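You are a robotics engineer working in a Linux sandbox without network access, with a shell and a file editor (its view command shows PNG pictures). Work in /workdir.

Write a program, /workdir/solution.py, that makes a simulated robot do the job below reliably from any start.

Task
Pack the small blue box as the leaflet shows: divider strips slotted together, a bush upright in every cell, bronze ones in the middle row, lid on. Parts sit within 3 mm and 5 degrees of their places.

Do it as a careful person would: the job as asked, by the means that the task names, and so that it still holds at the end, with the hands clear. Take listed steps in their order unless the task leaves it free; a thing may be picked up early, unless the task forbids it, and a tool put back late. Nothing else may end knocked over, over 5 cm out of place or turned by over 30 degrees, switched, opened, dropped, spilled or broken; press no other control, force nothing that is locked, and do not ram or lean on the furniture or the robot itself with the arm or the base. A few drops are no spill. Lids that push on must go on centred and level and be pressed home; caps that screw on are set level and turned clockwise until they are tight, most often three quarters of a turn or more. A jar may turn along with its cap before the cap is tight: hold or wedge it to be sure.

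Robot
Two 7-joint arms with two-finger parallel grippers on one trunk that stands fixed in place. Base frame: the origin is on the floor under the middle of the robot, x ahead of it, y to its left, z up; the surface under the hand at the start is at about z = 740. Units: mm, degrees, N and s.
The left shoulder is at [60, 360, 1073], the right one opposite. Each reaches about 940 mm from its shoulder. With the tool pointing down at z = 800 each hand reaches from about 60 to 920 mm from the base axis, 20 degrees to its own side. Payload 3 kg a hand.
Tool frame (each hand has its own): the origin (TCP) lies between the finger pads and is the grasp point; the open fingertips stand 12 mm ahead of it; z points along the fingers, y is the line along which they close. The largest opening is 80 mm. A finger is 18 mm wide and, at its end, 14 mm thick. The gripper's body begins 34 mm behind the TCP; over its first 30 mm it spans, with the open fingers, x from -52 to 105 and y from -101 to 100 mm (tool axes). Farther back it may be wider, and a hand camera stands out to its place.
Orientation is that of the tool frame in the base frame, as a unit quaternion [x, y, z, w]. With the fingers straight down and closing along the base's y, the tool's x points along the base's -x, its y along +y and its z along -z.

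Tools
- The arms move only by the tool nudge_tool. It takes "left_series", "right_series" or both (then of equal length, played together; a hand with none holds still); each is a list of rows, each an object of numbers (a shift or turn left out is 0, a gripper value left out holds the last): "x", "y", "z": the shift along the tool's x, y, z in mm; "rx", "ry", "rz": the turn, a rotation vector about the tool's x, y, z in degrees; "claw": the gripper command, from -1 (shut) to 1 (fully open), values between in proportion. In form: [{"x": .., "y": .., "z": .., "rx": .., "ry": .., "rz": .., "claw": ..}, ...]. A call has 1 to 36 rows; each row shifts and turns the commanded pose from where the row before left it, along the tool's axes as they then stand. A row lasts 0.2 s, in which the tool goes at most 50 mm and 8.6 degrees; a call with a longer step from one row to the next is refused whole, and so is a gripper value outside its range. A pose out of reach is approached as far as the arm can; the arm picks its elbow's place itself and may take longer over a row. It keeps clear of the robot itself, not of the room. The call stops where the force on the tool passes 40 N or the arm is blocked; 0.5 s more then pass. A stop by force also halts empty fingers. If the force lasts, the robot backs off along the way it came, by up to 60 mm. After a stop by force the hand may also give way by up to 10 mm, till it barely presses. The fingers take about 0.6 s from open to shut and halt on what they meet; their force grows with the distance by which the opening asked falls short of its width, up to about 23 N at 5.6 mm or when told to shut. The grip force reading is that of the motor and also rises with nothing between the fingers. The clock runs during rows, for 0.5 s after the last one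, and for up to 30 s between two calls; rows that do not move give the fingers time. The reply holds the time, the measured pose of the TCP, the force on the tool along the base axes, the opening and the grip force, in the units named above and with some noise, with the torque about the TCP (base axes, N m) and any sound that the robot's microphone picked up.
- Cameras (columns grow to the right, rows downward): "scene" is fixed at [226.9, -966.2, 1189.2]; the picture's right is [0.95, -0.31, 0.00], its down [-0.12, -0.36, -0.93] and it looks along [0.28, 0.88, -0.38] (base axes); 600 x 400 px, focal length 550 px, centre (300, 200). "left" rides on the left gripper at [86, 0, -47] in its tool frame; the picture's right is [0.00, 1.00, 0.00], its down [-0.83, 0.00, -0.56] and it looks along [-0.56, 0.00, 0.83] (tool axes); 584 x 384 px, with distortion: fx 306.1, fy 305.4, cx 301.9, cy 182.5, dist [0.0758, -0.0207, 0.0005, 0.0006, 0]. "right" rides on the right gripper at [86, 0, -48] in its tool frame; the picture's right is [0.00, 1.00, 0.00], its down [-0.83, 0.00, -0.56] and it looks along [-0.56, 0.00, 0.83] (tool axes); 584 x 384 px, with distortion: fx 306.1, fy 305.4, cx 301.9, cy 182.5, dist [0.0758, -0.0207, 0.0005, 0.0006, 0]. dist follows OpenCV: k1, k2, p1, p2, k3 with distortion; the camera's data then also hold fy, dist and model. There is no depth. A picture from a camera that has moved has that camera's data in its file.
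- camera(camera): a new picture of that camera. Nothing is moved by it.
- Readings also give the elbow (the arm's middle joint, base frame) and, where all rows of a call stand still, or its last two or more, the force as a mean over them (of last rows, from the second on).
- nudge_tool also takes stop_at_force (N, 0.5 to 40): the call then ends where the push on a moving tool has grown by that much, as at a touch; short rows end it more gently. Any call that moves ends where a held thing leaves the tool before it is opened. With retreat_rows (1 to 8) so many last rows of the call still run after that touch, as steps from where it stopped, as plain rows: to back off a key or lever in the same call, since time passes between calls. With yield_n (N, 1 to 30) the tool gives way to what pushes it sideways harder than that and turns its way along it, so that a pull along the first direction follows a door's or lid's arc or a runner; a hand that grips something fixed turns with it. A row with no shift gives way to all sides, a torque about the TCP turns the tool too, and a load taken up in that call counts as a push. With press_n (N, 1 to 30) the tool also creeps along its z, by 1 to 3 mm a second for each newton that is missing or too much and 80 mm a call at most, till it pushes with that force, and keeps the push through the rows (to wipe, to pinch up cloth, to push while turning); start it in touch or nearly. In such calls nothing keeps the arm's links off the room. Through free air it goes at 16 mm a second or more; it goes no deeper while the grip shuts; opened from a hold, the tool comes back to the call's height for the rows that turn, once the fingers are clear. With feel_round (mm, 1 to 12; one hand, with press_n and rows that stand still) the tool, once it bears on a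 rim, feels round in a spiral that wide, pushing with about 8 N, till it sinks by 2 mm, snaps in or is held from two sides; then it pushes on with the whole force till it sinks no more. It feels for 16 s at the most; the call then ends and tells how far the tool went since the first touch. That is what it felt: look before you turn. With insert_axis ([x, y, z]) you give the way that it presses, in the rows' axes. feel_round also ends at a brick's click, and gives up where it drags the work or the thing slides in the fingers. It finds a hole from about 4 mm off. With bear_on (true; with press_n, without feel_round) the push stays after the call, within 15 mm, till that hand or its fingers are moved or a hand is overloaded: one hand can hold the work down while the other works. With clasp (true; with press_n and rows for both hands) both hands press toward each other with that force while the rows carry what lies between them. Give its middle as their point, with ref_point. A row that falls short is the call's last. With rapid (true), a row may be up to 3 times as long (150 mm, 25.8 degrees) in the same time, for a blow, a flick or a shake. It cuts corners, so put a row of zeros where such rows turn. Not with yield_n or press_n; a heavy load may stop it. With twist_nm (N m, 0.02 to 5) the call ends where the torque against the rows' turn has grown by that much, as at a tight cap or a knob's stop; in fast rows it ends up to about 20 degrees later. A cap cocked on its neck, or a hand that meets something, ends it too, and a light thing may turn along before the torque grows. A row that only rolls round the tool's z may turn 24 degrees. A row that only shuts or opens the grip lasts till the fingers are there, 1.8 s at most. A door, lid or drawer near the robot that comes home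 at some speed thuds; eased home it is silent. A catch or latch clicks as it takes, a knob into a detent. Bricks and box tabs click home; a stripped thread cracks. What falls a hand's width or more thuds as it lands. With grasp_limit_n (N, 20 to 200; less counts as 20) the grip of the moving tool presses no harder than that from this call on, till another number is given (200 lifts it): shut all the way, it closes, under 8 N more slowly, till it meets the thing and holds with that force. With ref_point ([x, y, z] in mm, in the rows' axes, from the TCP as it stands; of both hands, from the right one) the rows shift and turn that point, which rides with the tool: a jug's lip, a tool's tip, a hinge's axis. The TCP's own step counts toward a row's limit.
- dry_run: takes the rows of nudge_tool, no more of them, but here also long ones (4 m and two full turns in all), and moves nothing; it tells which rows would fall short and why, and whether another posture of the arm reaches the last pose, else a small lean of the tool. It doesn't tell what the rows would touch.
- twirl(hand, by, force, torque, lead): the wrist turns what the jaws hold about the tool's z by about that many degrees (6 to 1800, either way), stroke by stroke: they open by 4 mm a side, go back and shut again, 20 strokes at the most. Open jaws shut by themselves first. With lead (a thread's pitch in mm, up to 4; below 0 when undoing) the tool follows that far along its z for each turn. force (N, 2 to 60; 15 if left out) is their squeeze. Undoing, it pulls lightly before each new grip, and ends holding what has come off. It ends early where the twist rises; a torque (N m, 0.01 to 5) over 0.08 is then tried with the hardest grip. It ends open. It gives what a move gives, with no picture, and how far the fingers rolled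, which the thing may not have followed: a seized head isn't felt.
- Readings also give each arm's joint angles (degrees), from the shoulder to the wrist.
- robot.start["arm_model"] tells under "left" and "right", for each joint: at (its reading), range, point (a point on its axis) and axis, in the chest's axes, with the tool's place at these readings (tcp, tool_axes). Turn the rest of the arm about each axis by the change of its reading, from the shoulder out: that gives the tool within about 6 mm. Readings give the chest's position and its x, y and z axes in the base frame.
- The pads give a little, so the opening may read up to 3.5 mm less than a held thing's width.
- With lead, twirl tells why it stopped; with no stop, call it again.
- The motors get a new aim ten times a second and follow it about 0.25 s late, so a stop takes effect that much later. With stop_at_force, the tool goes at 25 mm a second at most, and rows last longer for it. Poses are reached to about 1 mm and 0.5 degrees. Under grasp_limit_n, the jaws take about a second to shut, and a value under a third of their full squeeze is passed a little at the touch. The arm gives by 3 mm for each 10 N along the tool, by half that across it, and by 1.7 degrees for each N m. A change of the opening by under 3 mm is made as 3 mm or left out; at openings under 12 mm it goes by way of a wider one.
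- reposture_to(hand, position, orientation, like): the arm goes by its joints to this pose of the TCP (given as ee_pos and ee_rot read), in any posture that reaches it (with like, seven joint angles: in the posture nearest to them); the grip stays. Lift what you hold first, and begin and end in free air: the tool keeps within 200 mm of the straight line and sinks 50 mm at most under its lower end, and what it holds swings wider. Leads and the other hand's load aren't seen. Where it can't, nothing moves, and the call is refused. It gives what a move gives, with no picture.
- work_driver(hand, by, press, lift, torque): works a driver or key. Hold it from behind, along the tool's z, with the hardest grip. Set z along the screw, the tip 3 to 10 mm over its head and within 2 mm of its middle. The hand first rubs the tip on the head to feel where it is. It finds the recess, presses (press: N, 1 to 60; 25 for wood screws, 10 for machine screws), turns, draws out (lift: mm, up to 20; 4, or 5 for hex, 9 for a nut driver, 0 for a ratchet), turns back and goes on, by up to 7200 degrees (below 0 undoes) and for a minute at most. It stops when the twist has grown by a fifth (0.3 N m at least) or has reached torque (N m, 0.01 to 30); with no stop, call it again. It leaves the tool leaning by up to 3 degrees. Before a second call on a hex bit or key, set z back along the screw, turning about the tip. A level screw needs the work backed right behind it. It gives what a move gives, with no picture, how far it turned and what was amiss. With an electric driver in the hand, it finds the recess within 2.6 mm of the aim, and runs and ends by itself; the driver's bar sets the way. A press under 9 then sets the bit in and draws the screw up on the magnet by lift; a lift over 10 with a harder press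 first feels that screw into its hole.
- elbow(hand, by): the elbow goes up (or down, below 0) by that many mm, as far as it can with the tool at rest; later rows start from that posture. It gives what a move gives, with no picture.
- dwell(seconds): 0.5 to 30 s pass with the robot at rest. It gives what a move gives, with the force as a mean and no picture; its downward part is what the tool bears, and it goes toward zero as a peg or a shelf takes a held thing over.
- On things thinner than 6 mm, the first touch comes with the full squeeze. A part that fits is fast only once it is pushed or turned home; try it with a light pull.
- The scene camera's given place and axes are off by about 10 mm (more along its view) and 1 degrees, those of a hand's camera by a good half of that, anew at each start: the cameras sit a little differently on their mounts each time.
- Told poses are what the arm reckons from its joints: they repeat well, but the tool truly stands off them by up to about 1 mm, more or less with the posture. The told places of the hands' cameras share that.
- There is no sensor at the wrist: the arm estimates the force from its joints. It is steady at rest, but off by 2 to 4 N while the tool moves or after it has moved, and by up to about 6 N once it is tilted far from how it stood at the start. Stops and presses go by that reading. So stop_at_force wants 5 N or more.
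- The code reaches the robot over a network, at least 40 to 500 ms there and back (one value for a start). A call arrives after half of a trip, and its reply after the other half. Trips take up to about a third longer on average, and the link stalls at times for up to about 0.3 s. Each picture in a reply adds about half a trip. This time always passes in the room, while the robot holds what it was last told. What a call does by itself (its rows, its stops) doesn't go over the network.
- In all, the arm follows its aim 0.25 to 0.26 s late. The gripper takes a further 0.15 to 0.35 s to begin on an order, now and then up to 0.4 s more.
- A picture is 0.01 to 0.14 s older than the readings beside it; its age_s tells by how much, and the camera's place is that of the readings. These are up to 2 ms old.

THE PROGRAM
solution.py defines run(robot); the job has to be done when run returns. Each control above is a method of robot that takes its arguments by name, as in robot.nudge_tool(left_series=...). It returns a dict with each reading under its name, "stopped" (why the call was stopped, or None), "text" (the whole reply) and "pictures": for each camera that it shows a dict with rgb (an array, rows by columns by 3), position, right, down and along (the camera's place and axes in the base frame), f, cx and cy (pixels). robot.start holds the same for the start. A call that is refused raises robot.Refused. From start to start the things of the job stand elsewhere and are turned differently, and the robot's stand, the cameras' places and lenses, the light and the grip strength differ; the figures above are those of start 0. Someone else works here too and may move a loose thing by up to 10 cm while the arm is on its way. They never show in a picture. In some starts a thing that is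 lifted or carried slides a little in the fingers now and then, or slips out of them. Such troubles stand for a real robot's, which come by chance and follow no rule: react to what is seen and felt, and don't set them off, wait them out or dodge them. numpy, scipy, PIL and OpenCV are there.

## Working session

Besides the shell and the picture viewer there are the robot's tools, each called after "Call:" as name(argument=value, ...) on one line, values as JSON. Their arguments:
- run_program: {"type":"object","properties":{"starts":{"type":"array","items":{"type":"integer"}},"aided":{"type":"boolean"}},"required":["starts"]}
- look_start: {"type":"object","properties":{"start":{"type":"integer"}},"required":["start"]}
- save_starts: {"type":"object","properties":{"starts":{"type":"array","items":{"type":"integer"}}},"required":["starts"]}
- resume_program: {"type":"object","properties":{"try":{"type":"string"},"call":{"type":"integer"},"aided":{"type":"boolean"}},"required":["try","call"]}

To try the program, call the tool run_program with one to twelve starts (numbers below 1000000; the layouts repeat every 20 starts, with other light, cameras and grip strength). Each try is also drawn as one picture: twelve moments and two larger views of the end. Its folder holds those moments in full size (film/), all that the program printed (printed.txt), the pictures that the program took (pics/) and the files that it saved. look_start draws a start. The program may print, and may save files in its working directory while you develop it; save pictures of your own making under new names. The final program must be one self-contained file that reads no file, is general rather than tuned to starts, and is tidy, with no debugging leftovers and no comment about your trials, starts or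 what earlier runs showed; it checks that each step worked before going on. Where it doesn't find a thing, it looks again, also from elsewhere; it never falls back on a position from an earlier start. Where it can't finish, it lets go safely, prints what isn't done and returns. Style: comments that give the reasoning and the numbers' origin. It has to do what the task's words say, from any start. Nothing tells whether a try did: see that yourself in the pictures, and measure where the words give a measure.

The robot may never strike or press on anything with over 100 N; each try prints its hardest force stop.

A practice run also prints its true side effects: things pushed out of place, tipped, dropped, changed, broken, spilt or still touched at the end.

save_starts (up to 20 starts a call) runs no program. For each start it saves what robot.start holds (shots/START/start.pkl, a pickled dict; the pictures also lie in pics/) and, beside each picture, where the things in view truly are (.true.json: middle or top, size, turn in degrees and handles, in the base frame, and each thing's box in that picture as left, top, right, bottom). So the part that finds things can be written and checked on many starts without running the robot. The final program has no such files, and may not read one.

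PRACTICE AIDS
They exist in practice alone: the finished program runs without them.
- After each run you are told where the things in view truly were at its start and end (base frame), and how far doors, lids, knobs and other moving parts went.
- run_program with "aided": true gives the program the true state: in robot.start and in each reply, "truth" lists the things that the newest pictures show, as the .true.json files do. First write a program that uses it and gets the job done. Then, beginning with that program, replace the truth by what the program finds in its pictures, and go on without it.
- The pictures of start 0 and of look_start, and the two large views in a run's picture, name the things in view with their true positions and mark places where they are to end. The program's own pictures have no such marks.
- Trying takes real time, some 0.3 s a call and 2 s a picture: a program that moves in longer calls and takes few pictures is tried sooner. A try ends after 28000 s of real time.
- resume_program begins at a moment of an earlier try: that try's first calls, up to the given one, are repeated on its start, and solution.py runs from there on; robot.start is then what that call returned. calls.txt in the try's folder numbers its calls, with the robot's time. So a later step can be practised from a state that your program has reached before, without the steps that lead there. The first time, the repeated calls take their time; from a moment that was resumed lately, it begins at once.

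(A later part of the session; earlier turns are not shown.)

```bash
cd /workdir; cat dev/p2.py
```

```text
# ---------------------------------------------------------------------------- the box

# Seen at under 15 degrees, a glossy blue face may mirror the bench and pass for it.
MIRRORING = np.tan(np.radians(15))


def box_edges(eye):
    return block_outline(BOX, eye, grazing=(0.0, MIRRORING))


def spot_box(views, bench):
    """Rough middle and yaw of the box: the one large blue patch on the bench, or None."""
    blue, _ = BENCH.share(views, TABLE + 30, is_blue)
    cell = cv2.getStructuringElement(cv2.MORPH_ELLIPSE, (21, 21))    # bridges packed bushes
    patches = cv2.morphologyEx((blue > 0.4).astype(np.uint8), cv2.MORPH_CLOSE, cell)
    for _, middle, length, width, yaw in BENCH.blobs(patches):
        if 165 < length < 235 and 120 < width < 190 and bench.margin(middle) > 30:
            return Pose.flat(*middle, TABLE, yaw)
    return None


def best_fit(make, guess, radius):
    """The fit that starts at the guess if it is good, else the best of those round it."""
    fits = [make(guess.p)]
    if fits[0].share < 0.68 or apart(fits[0].x, guess.p) > radius / 2:
        fits += [make(guess.p + radius * heading(d)) for d in range(0, 360, 60)]
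    return max(fits, key=lambda fit: fit.count * (1 - 0.01 * apart(fit.x, guess.p)))


def fit_box(views, guess, load=None):
    """The box's pose from its outline, or None where the pictures don't fix it.

    Its height is left a little free, since the arm's error changes with its posture.
    """
    def make(start):
        return Fit(views, lambda x, _: Pose.flat(*x), box_edges, blue_border,
                   [*start[:2], views[0].arm.table, guess.yaw], [20, 20, 1, 20], (20, 10, 5, 2.5),
                   load)

    fit = best_fit(make, guess, 6)
    if fit.share < 0.6 or fit.count < 40 or fit.doubt.max() > 0.9:
        return None
    return Pose.flat(*fit.x)


def calibrate(arm, views, guess):
    """Find how the camera truly sits on its hand, and the bench's height for this arm.

    The box stands still while the hand turns and tips, so only the right correction makes all
    its outlines agree. Returns the box's pose, or None where they don't agree.
    """
    def place(x, _):
        arm.camera_error = Pose(x[4:7], rotvec(x[7:10]))
        return Pose.flat(*x[:4])

    def make(start):
        # The mount is off by some 6 mm and 0.6 degrees (the task). Hundreds of edge points
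        # share each picture's pose error, so the spreads are narrowed to keep their say.
        return Fit(views, place, box_edges, blue_border, [*start[:2], TABLE, guess.yaw] + [0] * 6,
                   [20, 20, 0.2, 20, 3, 3, 3, 0.5, 0.5, 0.5], (40, 30, 30, 20, 12, 6, 3, 2.5),
                   least=12)

    before = arm.camera_error
    fit = best_fit(make, guess, 10)
    if fit.share < 0.6:
        arm.camera_error = before
        return None
    arm.table = fit.x[2]
    return place(fit.x, None)


# ---------------------------------------------------------------------------- bushes

# The rim is chamfered by a millimetre, so its edges lie that much under its top.
RIM_EDGES = Edges.join([Edges.circle(BUSH_IN, -1, -1), Edges.circle(BUSH_OUT, -1, 1)])


def ring_score(view, grid, z):
    """How much a bush's rim at height z stands out, for a middle at each cell of the grid.

    All the way round, a rim is lighter than the bore and unlike what lies outside it.
    """
    image, seen = view.rectified(grid.points(z))
    image, seen = np.log(image + 10), seen.astype(np.float32)
    total, count = np.zeros(grid.shape, np.float32), np.zeros(grid.shape, np.float32)
    rays = [heading(a) / grid.step for a in range(0, 360, 15)]
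    for ray in rays:
        def moved(source, radius):
            shift = np.array([[1, 0, -radius * ray[1]], [0, 1, -radius * ray[0]]])
            return cv2.warpAffine(source, shift, grid.shape[::-1])
        bore, rim, beyond = (moved(image, r) for r in (BUSH_IN - 2, BUSH_IN + 2, BUSH_OUT + 2.5))
        lighter = np.clip((rim - bore).max(-1) / 0.3, -1, 1)
        unlike = np.clip(np.ptp(rim - beyond, axis=-1) / 0.2 + (rim - beyond).max(-1) / 0.4, 0, 1)
        valid = moved(seen, BUSH_OUT + 2.5) > 0.99
        total += valid * lighter * (0.4 + 0.6 * unlike)
        count += valid
    return total / np.maximum(count, 0.85 * len(rays))


class Bush:
    """An upright bush: its middle, how surely it was seen (up to 2) and its warmth."""

    def __init__(self, middle, quality, tint):
        self.middle, self.quality, self.tint = middle, quality, tint

    @property
    def kind(self):
        # Steel mirrors the bench and measures up to 0.36; bronze measures 0.46 or more.
        return "bronze" if self.tint > 0.41 else "steel"


def spot_bushes(view, low, high, z):
    """The upright bushes that one picture shows between two corners, their rims at height z."""
    grid = Grid(low, high, 1.5)
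    score = ring_score(view, grid, z)
    smooth = gaussian_filter(score, 1.0)
    peaks = (score > 0.7) & (smooth >= maximum_filter(smooth, 15))
    bushes = []
    for guess, ring in zip(grid.xy[peaks], score[peaks]):
        size = 200 / np.linalg.norm(view.camera.p - at(guess, z))    # pixels grow when near
        fit = Fit([view], lambda x, _: Pose.flat(x[0], x[1], z, 0), lambda eye: RIM_EDGES,
                  any_border, guess, [10, 10], (max(4, 4 * size), max(2.5, 2 * size), 2),
                  snug=max(1.0, size))
        # A rim in full view scores over 0.9 and other things under 0.8; between them, a rim
        # that is partly hidden still fits well where it shows.
        if ring > 0.85 or (ring > 0.7 and fit.share > 0.62):
            # A rim may glint white, so its warmest parts count, and those of the bore too.
            top = np.vstack([Edges.circle(r, z, 1).points for r in (8, 10, 12, 14, 16, 17)])
            top += at(fit.x, 0)
            tints = warmth(view.sample(view.rgb, view.project(top[view.sees(top)])))
            bushes.append(Bush(fit.x, ring + fit.share, np.percentile(tints, 90)))
    return bushes


def bush_body():
    return np.vstack([Edges.circle(BUSH_OUT, z, 1, 24).points for z in (0, -BUSH_HEIGHT)])


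def merge_bushes(sightings):
    """One bush for each group of sightings, the surest first."""
    bushes = []
    for seen in sorted(sightings, key=lambda bush: -bush.quality):
        if all(apart(bush.middle, seen.middle) > 2 * BUSH_IN for bush in bushes):
            tints = [twin.tint for twin in sightings if apart(twin.middle, seen.middle) < 6]
            bushes.append(Bush(seen.middle, seen.quality, np.median(tints)))
    return bushes


def read_cells(views, box, known):
    """For each cell, the bush that stands in it (its middle in the box's frame), or None.

    Unless one is known to have gone in, two pictures have to agree: from one side, a bush
    that lies on top can pass for it.
    """
    rims = box.p[2] + FLOOR + BUSH_HEIGHT
    seen = [bush for view in views for bush in spot_bushes(view, box.p - 125, box.p + 125, rims)]
    cells = []
    for (_, place), before in zip(BUSH_PLACES, known):
        near = [bush for bush in seen if apart(bush.middle, box(place.p)) < 5]
        if len(near) < (1 if before else 2):
            cells.append(None)
            continue
        middle = np.median([box.local(at(bush.middle, rims))[:2] for bush in near], axis=0)
        # With blue below them instead of the bench, both kinds measure 0.1 colder.
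        cells.append(Bush(middle, 2.0, np.median([bush.tint for bush in near]) + 0.1))
    return cells


# ---------------------------------------------------------------------------- bench and leaflet

def balance(arm, views):
    """Take out this camera's cast and brightness: most of the bench's middle is bare."""
    middle = Grid((540, -500), (700, 400), 6.0).points(TABLE)
    arm.balance = np.ones(3)
    colours = np.vstack([image[seen] for image, seen in (v.rectified(middle) for v in views)])
    arm.balance = BENCH_COLOUR / np.median(colours[warmth(colours) > 0.1], axis=0)


def brightness(rgb):
    return rgb.sum(-1) / BENCH_COLOUR.sum()


def is_bench(rgb):
    return (np.abs(warmth(rgb) - warmth(BENCH_COLOUR)) < 0.075) & (brightness(rgb) > 0.5)


def is_paper(rgb):
    return (np.abs(warmth(rgb) - 0.03) < 0.12) & (brightness(rgb) > 0.6)


class Bench:
    """The bench's near and side edges, and the leaflet that leans at its back."""

    LEAFLET_RUN = 0.53      # it leans back by 28 degrees: so much for each mm of height

    def __init__(self, views):
        bare, count = BENCH.share(views, TABLE, is_bench)
        xs, ys = BENCH.xy[:, 0, 0], BENCH.xy[0, :, 1]
        rows = bare[:, (ys > -550) & (ys < 400)].mean(1) > 0.4
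        self.near = xs[np.convolve(rows, np.ones(10), "same").argmax()]
        columns = bare[(xs > self.near + 20) & (xs < self.near + 350)].mean(0) > 0.6
        self.right, self.left = ys[columns].min(), ys[columns].max()
        paper, _ = BENCH.share(views, TABLE, is_paper)
        paper = (paper > 0.6) & (ys > self.right + 30) & (ys < self.left - 30)
        # The leaflet is 420 wide; its blank lower margin is the first wide band of white.
        wide = (paper.sum(1) * BENCH.step > 200) & (xs > self.near + 300)
        if not wide.any():
            raise Setback("the leaflet wasn't found")
        band = np.abs(xs - xs[wide.argmax()]) < 36
        foot = paper[band].any(0).astype(float)
        middle = ys[np.convolve(foot, np.ones(int(420 / BENCH.step)), "same").argmax()]
        self.leaflet = middle - 225, middle + 225
        # It may stand a few degrees askew, so each half of its foot is measured.
        front = xs[band][paper[band].argmax(0)]
        right, left = (np.median(front[np.abs(ys - middle - y) < 80]) for y in (-100, 100))
        self.back, self.skew = (right + left) / 2 - 4, np.clip((left - right) / 200, -0.2, 0.2)

    def leaflet_gap(self, points):
        """How far the nearest of the points stays from the leaflet."""
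        x, y, z = np.asarray(points).reshape(-1, 3).T
        foot = self.back + self.skew * (y - np.mean(self.leaflet))
        before = foot + (z - TABLE) * self.LEAFLET_RUN - x
        return np.max([before, self.leaflet[0] - y, y - self.leaflet[1]], axis=0).min()

    def margin(self, points):
        """How far points lie inside the free part of the bench."""
        x, y = points[..., 0], points[..., 1]
        return np.min([x - self.near, self.back - x, y - self.right, self.left - y], axis=0)


# ---------------------------------------------------------------------------- strips

def top_edges(kind):
    """The long edges of a strip's top face. Its frame lies in the middle of that face."""
    half, thick = STRIP_LENGTH[kind] / 2, STRIP_THICK / 2
    slots = (-PITCH, 0, PITCH) if kind == "long" else ()
    cuts = [-half, *(slot + side * SLOT_MOUTH for slot in slots for side in (-1, 1)), half]
    return Edges.join([Edges.line([a + 1.5, side * thick, 0], [b - 1.5, side * thick, 0],
                                  [0, side, 0], 1.0)
                       for a, b in zip(cuts[::2], cuts[1::2]) for side in (-1, 1)])


def spot_rack(views, bench):
    """The rack's middle and yaw (x along its grooves).

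    It is the largest dark brown patch. Its yaw is that at which the light top edges of the
    strips fall on lines RACK_PITCH apart.
    """
    def is_dark(rgb):
        # The light is uneven, so the bench within 90 mm sets the measure.
        light = brightness(rgb) * is_bench(rgb)
        around = cv2.morphologyEx(light, cv2.MORPH_CLOSE, np.ones((91, 91)))
        return (brightness(rgb) < 0.68 * around) & (warmth(rgb) > 0.03)

    dark, _ = BENCH.share(views, TABLE + RACK[2], is_dark)
    dark *= bench.margin(BENCH.xy) > 5
    middle = BENCH.xy.reshape(-1, 2)[gaussian_filter(dark, 35 / BENCH.step).argmax()]
    grid = Grid(middle - 140, middle + 140, 1.0)
    ridges, count = np.zeros((2, *grid.shape))
    for view in views:
        image, seen = view.rectified(grid.points(view.arm.table + RACK_TOP))
        ridges += seen * cv2.morphologyEx(np.log(brightness(image) + 0.05), cv2.MORPH_TOPHAT,
                                          cv2.getStructuringElement(cv2.MORPH_ELLIPSE, (9, 9)))
        count += seen
    ridges = gaussian_filter(ridges / np.maximum(count, 1), 1.0)

    def sweep(yaw, along, across):
        cells = 140 + across[:, None, None] * heading(yaw + 90) + along[:, None] * heading(yaw)
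        return map_coordinates(ridges, [cells[..., 0], cells[..., 1]], order=1)

    comb = np.arange(4 * RACK_PITCH + 1) % RACK_PITCH == 0
    yaws = np.arange(-180, 0, 1.0)
    scores = np.array([np.correlate(sweep(yaw, np.arange(-45, 46, 3), np.arange(-90, 91)).mean(1),
                                    comb, "valid") for yaw in yaws])
    best, shift = np.unravel_index(scores.argmax(), scores.shape)
    return Pose.flat(*middle, TABLE, yaws[best]).nudged([0, shift - 30, 0, 0, 0, 0])


def centre_rack(view, rack):
    """Correct the rack's place along its grooves by its two ends, seen from near; or None.

    It is darker than the bench and, unlike a shadow, redder. At the end nearer to the camera
    the end face shows too, so the far end is the one to go by.
    """
    if (rack.p - view.camera.p) @ rack.R[:, 0] < 0:
        rack = rack.spun(180)
    along = np.arange(-RACK[0] / 2 - 35, RACK[0] / 2 + 35.1)
    points = rack([[[x, y, RACK[2]] for x in along] for y in range(-50, 51, 2)])
    red, green, _ = np.log(view.sample(view.rgb + 1, view.project(points), 1.0)).T
    rise = np.correlate(np.median(3 * (red - green) - green, 1), [-1, -1, -1, 0, 1, 1, 1], "same")
    span = int(RACK[0]) + 2
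    near, far = np.minimum(maximum_filter(rise, 7)[:-span], 1.2), -rise[span:]
    best = (near * far * (far > 0))[4:-4].argmax() + 4
    if min(near[best], far[best]) < 0.4:
        return None
    return rack.nudged([along[best + span] - RACK[0] / 2, 0, 0, 0, 0, 0])


def strips_in_rack(views, rack):
    """Kind and pose of each strip that stands in the rack: long ones are grey, short ones tan."""
    strips = []
    for groove in range(-2, 3):
        pose = rack.nudged([0, groove * RACK_PITCH, RACK_TOP, 0, 0, 0])
        tops, lifts = [], []
        for view in views:
            lines = pose([[[x, y, 0] for x in range(-38, 39, 4)] for y in (-2, -1, 0, 1, 2, -9, 9)])
            if view.sees(lines).all():
                colours = np.median(view.sample(view.rgb, view.project(lines)), axis=1)
                top = colours[brightness(colours[:5]).argmax()]
                tops.append(warmth(top))
                lifts.append(brightness(top) / brightness(colours[5:]).mean())
        if tops and np.median(lifts) > 1.3:
            strips.append(("long" if np.median(tops) < 0.2 else "short", pose))
    return strips


def fit_strip(view, kind, guess, reaches=(20, 8, 3)):
    """A standing strip's pose from its light top face (not its place along itself), or None."""
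    def place(x, _):
        return guess.nudged([0, x[0], 0, 0, 0, x[1]])

    fit = Fit([view], place, lambda eye: top_edges(kind), darker_outside, [0, 0], [5, 5],
              reaches, least=10)
    return place(fit.x, view) if fit.share > 0.45 and fit.count > 40 else None


def strip_in_box(views, kind, pose):
    """Whether a strip's top shows at its place. An empty place scores under 0.1."""
    fit = Fit(views, lambda x, _: pose.nudged([0, x[0], x[1], 0, 0, x[2]]),
              lambda eye: top_edges(kind), darker_outside, [0] * 3, [2, 2, 2], (5, 3), least=10)
    return fit.share > 0.35 and np.abs(fit.x).max() < 3


def strip_top(kind, beyond=0.0):
    half = STRIP_LENGTH[kind] / 2 + beyond
    return Edges.line([-half, 0, 0], [half, 0, 0], UP, 5.0).points


def strip_body(kind):
    half = STRIP_LENGTH[kind] / 2
    return np.array([[x, y, z] for x in (-half, half) for y in (-1.5, 1.5)
                     for z in (0, -STRIP_HEIGHT)])


def held_strip(view, kind, guess):
    """Where a strip sits in the fingers (tool frame), seen against the blue box; or None.

    The camera lies almost in the strip's plane. It sees the near end's lower corner, which
    tells the place along the strip, and the strip's width, which tells its distance.
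    """
    end = np.sign(guess.R[0, 0])
    size = np.array([STRIP_LENGTH[kind], STRIP_THICK, STRIP_HEIGHT])
    shifts = np.arange(-12, 12.1, 0.25)
    corner = (view.tool * guess)([[[end * (size[0] / 2 + s - 1), y, 1 - STRIP_HEIGHT]
                                   for s in shifts] for y in np.arange(-2.5, 2.6, 0.5)])
    bare = ~(warmth(view.sample(view.rgb, view.project(corner))) > -0.2).any(0)
    if bare[0] or not bare.any():
        return None
    guess = guess.nudged([end * shifts[bare.argmax()], 0, 0, 0, 0, 0])

    def edges(eye):
        outline = block_outline(size, eye, -STRIP_HEIGHT, trim=0.5, step=0.7)
        near = guess(outline.points)[:, 0] > 33      # farther on, the fingers are behind it
        return Edges(outline.points[near], outline.along[near], -outline.outward[near])

    def place(x, _):
        return view.tool * guess.nudged([x[0], x[1], x[2], 0, x[3], x[4]])

    fit = Fit([view], place, edges, blue_border, [0] * 5, [2, 1, 1, 1, 0.5], (8, 4, 2.5), least=12)
    # Against the blue, the light end looks half a millimetre longer than it is.
    held = view.tool.inverse() * place(fit.x - [end * 0.5, 0, 0, 0, 0], view)
    return held if fit.share > 0.45 else None


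# ---------------------------------------------------------------------------- the lid

def handle_edges(eye):
    """The lid is clear, so it is told by its blue handle. Its frame lies level with its foot."""
    return block_outline(HANDLE, eye, HANDLE_TOP - HANDLE[2], step=1.0, grazing=(MIRRORING,))


def handle_body():
    return np.array([[x, y, HANDLE_TOP - z] for x in (-28, 28) for y in (-7, 7) for z in (0, 18)])


def on_bench(lid):
    return lid.p[2] < TABLE + 5


def fit_lid(views, guess):
    """The lid's pose, or None. Off the bench its height and lean are fitted too."""
    if on_bench(guess):
        guess = Pose.flat(*guess.p[:2], views[0].arm.table, guess.yaw)
    loose = 0.01 if on_bench(guess) else 8
    fit = Fit(views, lambda x, _: guess.nudged(x), handle_edges, blue_border, [0] * 6,
              [10, 10, loose, loose, loose, 10], (10, 5, 2.5), least=12, snug=1.5)
    if fit.share < 0.6 or fit.count < 40 or fit.doubt.max() > 2:
        return None
    return guess.nudged(fit.x)


def spot_lid(views, bench):
    """The lid on the bench, on the box or half-way between, or None."""
    for z in TABLE + LID_PLACE.p[2] * np.array([0, 1.1, 0.6]):
        blue, _ = BENCH.share(views, z + HANDLE_TOP - 5, is_blue)
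        for _, middle, length, width, yaw in BENCH.blobs(blue > 0.55):
            if 42 < length < 80 and width < 35 and bench.leaflet_gap(at(middle, TABLE)) > 20:
                lid = fit_lid(views, Pose.flat(*middle, z, yaw))
                if lid is not None:
                    return lid
    return None
```

```bash
cd /workdir; cat dev/stray.py dev/lost.py dev/tail.py
```

```text
# ---------------------------------------------------------------------------- fallen bushes

class Stray:
    """A fallen bush: its centre, its axis (level or upward) and how surely it was seen."""

    def __init__(self, centre, axis, quality=0.0):
        self.centre, self.axis, self.quality = centre, axis if axis[2] >= 0 else -axis, quality

    @property
    def tilt(self):
        return np.degrees(np.arccos(min(self.axis[2], 1.0)))


def tube_edges():
    """What shows of a bush whose z leans toward the eye and whose x points to it."""
    half = BUSH_HEIGHT / 2 - 0.5
    far = Edges.circle(BUSH_OUT, -half, 1, 24)
    front = far.points[:, 0] > 0
    return Edges.join(
        [Edges.circle(radius, half, 1, 20) for radius in (BUSH_OUT, BUSH_IN)]
        + [Edges(far.points[front], far.along[front], far.outward[front])]
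        + [Edges.line([0, y, 3 - half], [0, y, half - 3], [0, y, 0], 4.0)
           for y in (-BUSH_OUT, BUSH_OUT)])


TUBE_EDGES = tube_edges()

# The attitudes that are tried: lying on the bench, and any way at all on top of the box.
LEVEL_AXES = np.array([heading(a) for a in range(0, 180, 12)])
ALL_AXES = np.vstack([LEVEL_AXES] + [
    [turn("z", a) @ turn("y", tilt) @ UP for a in np.arange(count) * 360 / count]
    for tilt, count in ((0, 1), (15, 6), (35, 14), (52, 19), (70, 23))])


def tube_frames(centre, axes, eye):
    """For each axis, the frame in which TUBE_EDGES are the edges seen from the eye."""
    axes = axes * np.where(axes @ (eye - centre) < 0, -1, 1)[:, None]
    across = np.cross(axes, eye - centre)
    across /= np.linalg.norm(across, axis=1)[:, None] + 1e-9
    return np.stack([np.cross(across, axes), across, axes], -1)


def edge_maps(view):
    """For each of 8 directions, how clearly an edge runs that way near each pixel (0 to 1).

    What the picture doesn't show gets 0.25, as much as a guess would.
    """
    image = cv2.GaussianBlur(np.log(view.rgb + 15), (0, 0), 0.8)
    du, dv = (cv2.Sobel(image, -1, *order) / 8 for order in ((1, 0), (0, 1)))
    doubled = ((du + 1j * dv) ** 2).mean(-1)      # so that opposite slopes add up
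    strength, clear = np.minimum(np.sqrt(np.abs(doubled)) / 0.04, 1), view.clear()
    maps = []
    for k in range(8):
        along = np.maximum(-np.cos(np.angle(doubled) - k * np.pi / 4), 0) ** 2
        spread = cv2.GaussianBlur(cv2.dilate(strength * along, np.ones((3, 3))), (0, 0), 1.2)
        maps.append(np.pad(np.where(clear, spread, 0.25), 1, constant_values=0.25))
    return np.array(maps, np.float32)


def tube_scores(maps, centres, axes):
    """For neighbouring centres (rows) and for axes (columns), how well a bush's edges show."""
    middle = centres.mean(0)
    total = np.zeros((len(centres), len(axes)))
    for view, layers in maps.items():
        frames = tube_frames(middle, axes, view.camera.p).transpose(0, 2, 1)
        points = view.project(middle + TUBE_EDGES.points @ frames)
        run = view.project(middle + (TUBE_EDGES.points + TUBE_EDGES.along) @ frames) - points
        layer = np.round(np.arctan2(run[..., 1], run[..., 0]) * 8 / np.pi).astype(int) % 8
        # Nearby, the bush looks the same but for its size.
        size = view.camera.local(middle)[2] / view.camera.local(centres)[:, 2, None, None]
        shape, places = points - view.project(middle), view.project(centres) + 1.5
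        u, v = ((places[:, i, None, None] + size * shape[..., i]).astype(np.int32)
                .clip(0, layers.shape[2 - i] - 1) for i in (0, 1))
        total += layers[layer, v, u].mean(-1)
    return total / max(len(maps), 2)      # one picture alone proves little


def roughness(views, centre, axis):
    """How much the colour changes along the upper side of a supposed bush, for each 2 mm.

    A real one is smooth that way (under 0.05), unlike the strips and rims in the box (over 0.09).
    """
    side = np.array([[BUSH_OUT * heading(d) + z * UP for z in range(-16, 17, 2)]
                     for d in range(-60, 61, 10)])
    means = []
    for view in views:
        frame, eye = tube_frames(centre, axis[None], view.camera.p)[0], view.camera.p - centre
        points = centre + side @ frame.T
        upper = points[:, 1:, 2] > centre[2] - 5
        if eye @ frame[:, 0] > 0.5 * np.linalg.norm(eye) and upper.mean() > 0.3:
            colours = np.log(view.sample(view.rgb, view.project(points), 0.0) + 15)
            means.append(np.abs(np.diff(colours, axis=1)).max(-1).clip(0, 0.3)[upper].mean())
    return np.median(means) if means else 0.0


def fit_stray(maps, centre, axis):
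    """Refine a guess. The quality adds the fit's share to the edges' score, so it is up to 2."""
    shifts = np.stack(np.meshgrid(*[np.arange(-2, 3)] * 3), -1).reshape(-1, 3)
    leans = rotvec([[x, y, 0] for x in range(-8, 9, 4) for y in range(-8, 9, 4)]) @ UP
    for step in (2.0, 1.5, 1.0):
        first = tube_frames(centre, axis[None], centre + [0.6, 0.8, 0.3])[0]
        scores = tube_scores(maps, centre + step * shifts, leans @ first.T)
        row, column = np.unravel_index(scores.argmax(), scores.shape)
        centre, axis = centre + step * shifts[row], first @ leans[column]
    first = tube_frames(centre, axis[None], centre + [0.6, 0.8, 0.3])[0]

    def moved(x):
        return centre + x[:3], (first @ rotvec([x[3], x[4], 0]) @ UP)[None]

    def place(x, view):
        return Pose(moved(x)[0], tube_frames(*moved(x), view.camera.p)[0])

    fit = Fit(list(maps), place, lambda eye: TUBE_EDGES, any_border, [0] * 5, [3, 3, 3, 8, 8],
              (3, 2), snug=1.2)
    middle, axes = moved(fit.x)
    quality = fit.share + tube_scores(maps, middle[None], axes)[0, 0]
    return Stray(middle, axes[0], quality * (roughness(maps, middle, axes[0]) < 0.06))


def overlap(points, centres, axes):
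    """For centres (rows) and axes (columns), how deep the points reach into such a bush."""
    offsets = (points - centres[:, None]).astype(np.float32)
    along = offsets @ axes.T.astype(np.float32)
    radial = np.sqrt(np.maximum((offsets ** 2).sum(-1, keepdims=True) - along ** 2, 0))
    return np.minimum(BUSH_OUT - radial, BUSH_HEIGHT / 2 - np.abs(along)).max(1)


def find_strays(views, places, heights, axes, supports=None):
    """Likely fallen bushes within 10 mm of the places, the surest first.

    Every attitude is scored on a 3 mm raster and the best are refined. Where supports are
    given, a bush has to rest on some of these points without cutting through any.
    """
    if not places:
        return []
    all_maps = {view: edge_maps(view) for view in views}
    clear = {view: view.clear() for view in views}
    steps, guesses = np.arange(-9.0, 10, 3), []
    for place in places:
        centres = np.array([[place[0] + x, place[1] + y, z]
                            for x in steps for y in steps for z in heights])
        maps = {view: all_maps[view] for view in views
                if view.sees(centres.mean(0)[None], clear[view])[0]}
        scores = tube_scores(maps, centres, axes)
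        if supports is not None:
            near = np.argsort(np.linalg.norm(supports[:, :2] - place[:2], axis=1))[:150]
            scores *= np.abs(overlap(supports[near], centres, axes)) < 3.5
        row, column = np.unravel_index(scores.argmax(), scores.shape)
        guesses.append((scores.max(), maps, centres[row], axes[column]))
    guesses.sort(key=lambda guess: -guess[0])
    strays = [fit_stray(*guess[1:]) for guess in guesses[:16] if guess[0] > 0.3]
    return sorted(strays, key=lambda stray: -stray.quality)


def box_supports(divided, filled):
    """Points on the top edges of the walls, and of the strips and bushes that are in."""
    x, y = (BOX[:2] - WALL) / 2
    corners = [[x, y, BOX[2]], [-x, y, BOX[2]], [-x, -y, BOX[2]], [x, -y, BOX[2]]]
    parts = [Edges.line(corners[i - 1], corners[i], UP, 5.0).points for i in range(4)]
    parts += [place(strip_top(kind)) for (kind, place), done in zip(STRIP_PLACES, divided) if done]
    return np.vstack(parts + [place(Edges.circle(BUSH_OUT - 2, 0, 1, 18).points)
                              for (_, place), done in zip(BUSH_PLACES, filled) if done])


# ---------------------------------------------------------------------------- fallen strips

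def face_edges(kind):
    """A strip's long edges, its ends and its slots' sides, in its middle plane."""
    half, height = STRIP_LENGTH[kind] / 2, STRIP_HEIGHT
    slots, foot = ((-1, 0, 1), 0) if kind == "long" else ((-0.5, 0.5), -height)
    lines = [[([3 - half, 0, z], [half - 3, 0, z], 7.0) for z in (0, -height)],
             [([x, 0, -4], [x, 0, 4 - height], 4.0) for x in (-half, half)],
             [([x * PITCH + s, 0, 0.8 * foot - 3], [x * PITCH + s, 0, 0.2 * foot - 13], 2.5)
              for x in slots for s in (-1.5, 1.5)]]
    return [Edges.join([Edges.line(a, b, UP, step) for a, b, step in part]) for part in lines]


def edge_scores(maps, points, along):
    """How clearly the pictures show an edge through each point that runs that way."""
    total = 0
    for view, layers in maps.items():
        pixels = view.project(points)
        run = view.project(points + along) - pixels
        layer = np.round(np.arctan2(run[..., 1], run[..., 0]) * 8 / np.pi).astype(int) % 8
        u, v = ((pixels[..., i] + 1.5).astype(int).clip(0, layers.shape[2 - i] - 1) for i in (0, 1))
        total = total + layers[layer, v, u]
    return total / max(len(maps), 2)


def face_scores(maps, kind, origins, axes):
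    """For many poses, how well a strip's edges show. Long edges alone are too common."""
    sides, ends, slots = (
        edge_scores(maps, origins[:, None] + part.points @ axes.transpose(0, 2, 1),
                    part.along @ axes.transpose(0, 2, 1)).mean(1) for part in face_edges(kind))
    return (sides ** 2 * ends * slots) ** 0.25


def straight_edges(maps, place):
    """The ends of the straight edges in space that lie low over the bench near a place.

    A line in one picture and a line in another fix an edge; the other pictures test it.
    """
    rays = {}
    for view in maps:
        red, green, blue = np.log(view.rgb + 15).transpose(2, 0, 1)
        lines = np.vstack([
            cv2.createLineSegmentDetector().detect(image.clip(0, 255).astype(np.uint8))[0]
            for image in (130 * (green - 3.6), 128 + 110 * (red - blue))]).reshape(-1, 2, 2)
        rays[view] = view.rays(lines[np.linalg.norm(lines[:, 0] - lines[:, 1], axis=1) > 22])
    found = [np.zeros((0, 2, 3))]
    for a, b in permutations(maps, 2):
        normals = np.cross(rays[b][:, 0], rays[b][:, 1])
        depth = (normals @ (b.camera.p - a.camera.p)) / (rays[a] @ normals.T + 1e-9)
        ends = (a.camera.p + depth[..., None] * rays[a][:, :, None]).transpose(0, 2, 1, 3)
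        run, middle = ends[:, :, 1] - ends[:, :, 0], ends.mean(2) - b.camera.p
        length = np.linalg.norm(run, axis=-1)
        shown = (np.cross(rays[b][:, 0], middle) * np.cross(middle, rays[b][:, 1])).sum(-1) > 0
        found.append(ends[shown & (length > 25) & (length < 180) & (np.abs(run[..., 2]) < 0.7 * length)
                          & (np.abs(ends[..., 2] - TABLE - 42) < 45).all(-1)
                          & (distances(ends.mean(2), place) < 190)])
    ends = np.vstack(found)
    run = ends[:, 1:] - ends[:, :1]
    scores = edge_scores(maps, ends[:, :1] + np.linspace(0, 1, 12)[:, None] * run,
                         run / np.linalg.norm(run, axis=-1, keepdims=True)).mean(1)
    ends = ends[np.argsort(-scores * np.linalg.norm(run[:, 0], axis=1) ** 0.3)][:(scores > 0.3).sum()]
    while len(ends):
        (a, b), way = ends[0], (ends[0, 1] - ends[0, 0]) / np.linalg.norm(ends[0, 1] - ends[0, 0])
        yield a, b
        aside = np.linalg.norm(np.cross(ends - a, way), axis=-1).max(1)
        ends = ends[(aside > 2.5) | (np.linalg.norm(ends.mean(1) - (a + b) / 2, axis=1) > 60)]


def strip_on_edge(maps, kind, a, b):
    """The best score and pose of a strip that has the piece from a to b in a long edge."""
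    length = np.linalg.norm(b - a)
    way, slack = (b - a) / length, max(STRIP_LENGTH[kind] - length, 0) / 2 + 5
    widths = rotvec(np.arange(0, 360, 5)[:, None] * way) @ np.cross(way, UP)
    widths /= np.linalg.norm(widths, axis=1)[:, None]
    other = np.linspace(a, b, 10) + STRIP_HEIGHT * widths[:, None]
    scores = edge_scores(maps, other, way).mean(1) * (other[..., 2].min(1) > TABLE - 3)
    scores *= scores >= maximum_filter(scores, 5, mode="wrap")
    origins, axes = [], []
    for width in widths[np.argsort(-scores)[:3]]:
        for top, up in ((0, -width), (STRIP_HEIGHT, width)):
            for slide in np.arange(-slack, slack, 2.5):
                origins.append((a + b) / 2 + slide * way + top * width)
            axes += [np.array([way, np.cross(up, way), up]).T] * (len(origins) - len(axes))
    scores = face_scores(maps, kind, np.array(origins), np.array(axes))
    return scores.max(), Pose(origins[scores.argmax()], axes[scores.argmax()])


def plainness(views, kind, pose):
    """The share of a supposed strip's face that has a strip's colour and one shade."""
    half, shares = STRIP_LENGTH[kind] / 2 - 5, []
    rows = (-21, -27) if kind == "long" else (-5, -11)      # clear of the slots
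    points = pose([[x, 0, z] for x in np.linspace(-half, half, 25) for z in rows])
    for view in views:
        eye, seen = pose.local(view.camera.p), view.sees(points)
        if abs(eye[1]) > 0.25 * np.linalg.norm(eye) and seen.mean() > 0.5:
            colours = view.sample(view.rgb, view.project(points[seen]))
            light, tint = np.log(brightness(colours) + 0.05), warmth(colours)
            shares.append(np.mean((np.abs(light - np.median(light)) < 0.2)
                                  & (np.abs(tint - (0.06 if kind == "long" else 0.32)) < 0.16)))
    return np.mean(sorted(shares)[-2:]) if shares else 0.5


def same_place(strip, other, along=40.0):
    """Whether two poses of standing strips are the same, but for a shift along them."""
    x, y, z = other.local(strip([[-40, 0, -STRIP_HEIGHT / 2], [40, 0, -STRIP_HEIGHT / 2]])).T
    return (abs(x.mean()) < along and np.abs(y).max() < 6 and abs(strip.R[2, 2]) > 0.95
            and np.abs(z + STRIP_HEIGHT / 2).max() < 6)


def find_strip(views, kind, place, others):
    """Quality (up to 2) and pose of the likeliest strips near a place, however they lie."""
    maps = {view: edge_maps(view) for view in views}
    guesses = [strip_on_edge(maps, kind, a, b) for a, b in islice(straight_edges(maps, place), 250)]
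    guesses = [(score * (0.5 + plainness(views, kind, pose)), pose) for score, pose in guesses
               if not any(same_place(pose, other) for other in others)]
    size, found = np.array([STRIP_LENGTH[kind], STRIP_THICK, STRIP_HEIGHT]), []
    for _, guess in sorted(guesses, key=lambda guess: -guess[0])[:12]:
        fit = Fit(views, lambda x, _: guess.nudged(x),
                  lambda eye: block_outline(size, eye, -STRIP_HEIGHT, step=3.0), any_border,
                  [0] * 6, [3, 3, 3, 8, 3, 3], (5, 3, 2), least=3, snug=1.2)
        pose = guess.nudged(fit.x)
        if not any(same_place(pose, other) for other in others):
            score = face_scores(maps, kind, pose.p[None], pose.R[None])[0]
            found.append(((score + fit.share) * plainness(views, kind, pose) ** 0.5, pose))
    return sorted(found, key=lambda strip: -strip[0])


# ==== DEV TAIL
import pickle as _pk, sys as _sys, traceback as _tb, time as _time
np.set_printoptions(precision=1, suppress=True, linewidth=200)
_LOG = open("log.txt", "w"); _V = []; _T = [0.0]; _LIMIT = [1300]; _T0 = _time.time()
def _log(*a): print("%6.1f" % _T[0], *a, file=_LOG); _LOG.flush()
def _who():
    f = _sys._getframe(2); o = []
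    while f and len(o) < 3:
        if f.f_code.co_name not in ("w", "go", "move", "<listcomp>", "<genexpr>"): o.append(f.f_code.co_name)
        f = f.f_back
    return "<".join(o)
def _ps(p):
    if isinstance(p, Pose): return "P%s r%s" % (p.p, Rotation.from_matrix(p.R).as_euler("ZYX", degrees=True))
    return str(p)[:200]
class _Rob:
    def __init__(s, r): s.r = r; s.start = r.start; s.Refused = r.Refused; s.truth = None
    def camera(s, **k):
        r = s.r.camera(**k); s.pic = r["pictures"][k["camera"]]; s.truth = r.get("truth"); return r
    def __getattr__(s, n):
        def f(**k):
            if _T[0] > _LIMIT[0] or _time.time() - _T0 > 1.7 * _LIMIT[0]: raise RuntimeError('dev time limit')
            r = getattr(s.r, n)(**k); _T[0] = r.get("time_s", _T[0])
            h = k.get("hand") or ("left" if "left_series" in k else "right")
            rows = k.get(h + "_series", [])
            if h + "_ee_pos" in r:
                _log(" ", h[0].upper(), _who(), len(rows), np.array(r[h + "_ee_pos"]), "w", r[h + "_gripper_width"], "F", np.array(r[h + "_ft_force"]), "q", np.round(r[h + "_joint angles"]).astype(int), "STOP" if r["stopped"] else "")
            for l in r["text"].split("\n"):
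                if l.strip() and not l.startswith(("left_", "right_", "chest", "time_s", "truth")) and "joints allow" not in l: _log("     >>", l[:300])
            return r
        return f
_look = Arm.look
def _look2(s):
    v = _look(s)
    pic = dict(s.robot.pic); pic["rgb"] = cv2.imencode(".png", pic["rgb"])[1]
    _V.append(dict(who=_who(), h=s.name, pic=pic, opening=s.opening, err=(s.camera_error.p, s.camera_error.R), mount=(s.mount.p, s.mount.R), offset=s.offset, table=s.table, balance=s.balance, truth=s.robot.truth, t=_T[0]))
    _log("LOOK", len(_V) - 1, s.name, _who()); return v
Arm.look = _look2
_fit = Fit.__init__; _F = []
def _fit2(s, *a, **k): _fit(s, *a, **k); _F.append(s)
Fit.__init__ = _fit2
def _wrapfn(n):
    f = globals()[n]
    def w(*a, **k):
        del _F[:]; r = f(*a, **k)
        _log("   ", n, _ps(r), *(["x", _F[-1].x, "share %.2f n %d" % (_F[-1].share, _F[-1].count)] if _F else [])); return r
    globals()[n] = w
for _n in ("fit_box", "calibrate", "fit_strip", "held_strip", "held_bush", "held_lid", "fit_lid", "centre_rack", "spot_box", "spot_rack"):
    if _n in globals(): _wrapfn(_n)
_stock = Job.take_stock
def _stock2(s, *a, **k):
    r = _stock(s, *a, **k)
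    _log("STOCK", [(b.kind[0], *np.round(b.middle).astype(int).tolist(), round(b.tint, 2)) for b in s.bushes], [k for k, p in s.strips], _ps(s.lid), "cells", "".join(b.kind[0] if b else "-" for b in s.cells), s.divided); return r
Job.take_stock = _stock2
_near = Job.strays_near
def _near2(s, views, places):
    r = _near(s, views, places)
    _log("STRAYS", len(places), [(round(float(k.quality), 2), *np.round(k.centre).astype(int).tolist(), round(k.tilt)) for k in r[:4]]); return r
Job.strays_near = _near2
_insp = Job.inspect
def _insp2(s, *a):
    r = _insp(s, *a)
    _log("CELLS", " ".join("%s%.1f" % (b.kind[0], apart(b.middle, p.p)) if b else "-" for b, (_, p) in zip(s.cells, BUSH_PLACES))); return r
Job.inspect = _insp2
_chk = Job.check_lid
def _chk2(s):
    _chk(s); _log("LID", s.closed, _ps((s.box * LID_PLACE).inverse() * s.lid))
Job.check_lid = _chk2
_fs = find_strip
def find_strip(views, kind, place, others):
    r = _fs(views, kind, place, others)
    _log("FIND", kind, [("%.2f" % q, _ps(p.nudged([0, 0, -16, 0, 0, 0]))) for q, p in r[:1]], "truth", sorted({(*t["centre"], t["yaw"], t["tilt"]) for d in _V[-4:] for t in ((d["truth"]["things"] if isinstance(d["truth"], dict) else d["truth"]) or []) if kind in t["name"] and (t["tilt"] > 1 or t["centre"][2] not in (760, 762))})); return r
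def _exc(s, *a): Exception.__init__(s, *a); _log("!!!", type(s).__name__, *a)
Setback.__init__ = _exc
_run = run
def run(robot):
    t = _time.time()
    try: _run(_Rob(robot))
    except Exception: _log(_tb.format_exc()); print(_tb.format_exc()[-500:])
    _pk.dump(_V, open("views.pkl", "wb")); print("t", _T[0], "real", round(_time.time() - t), "looks", len(_V))
```

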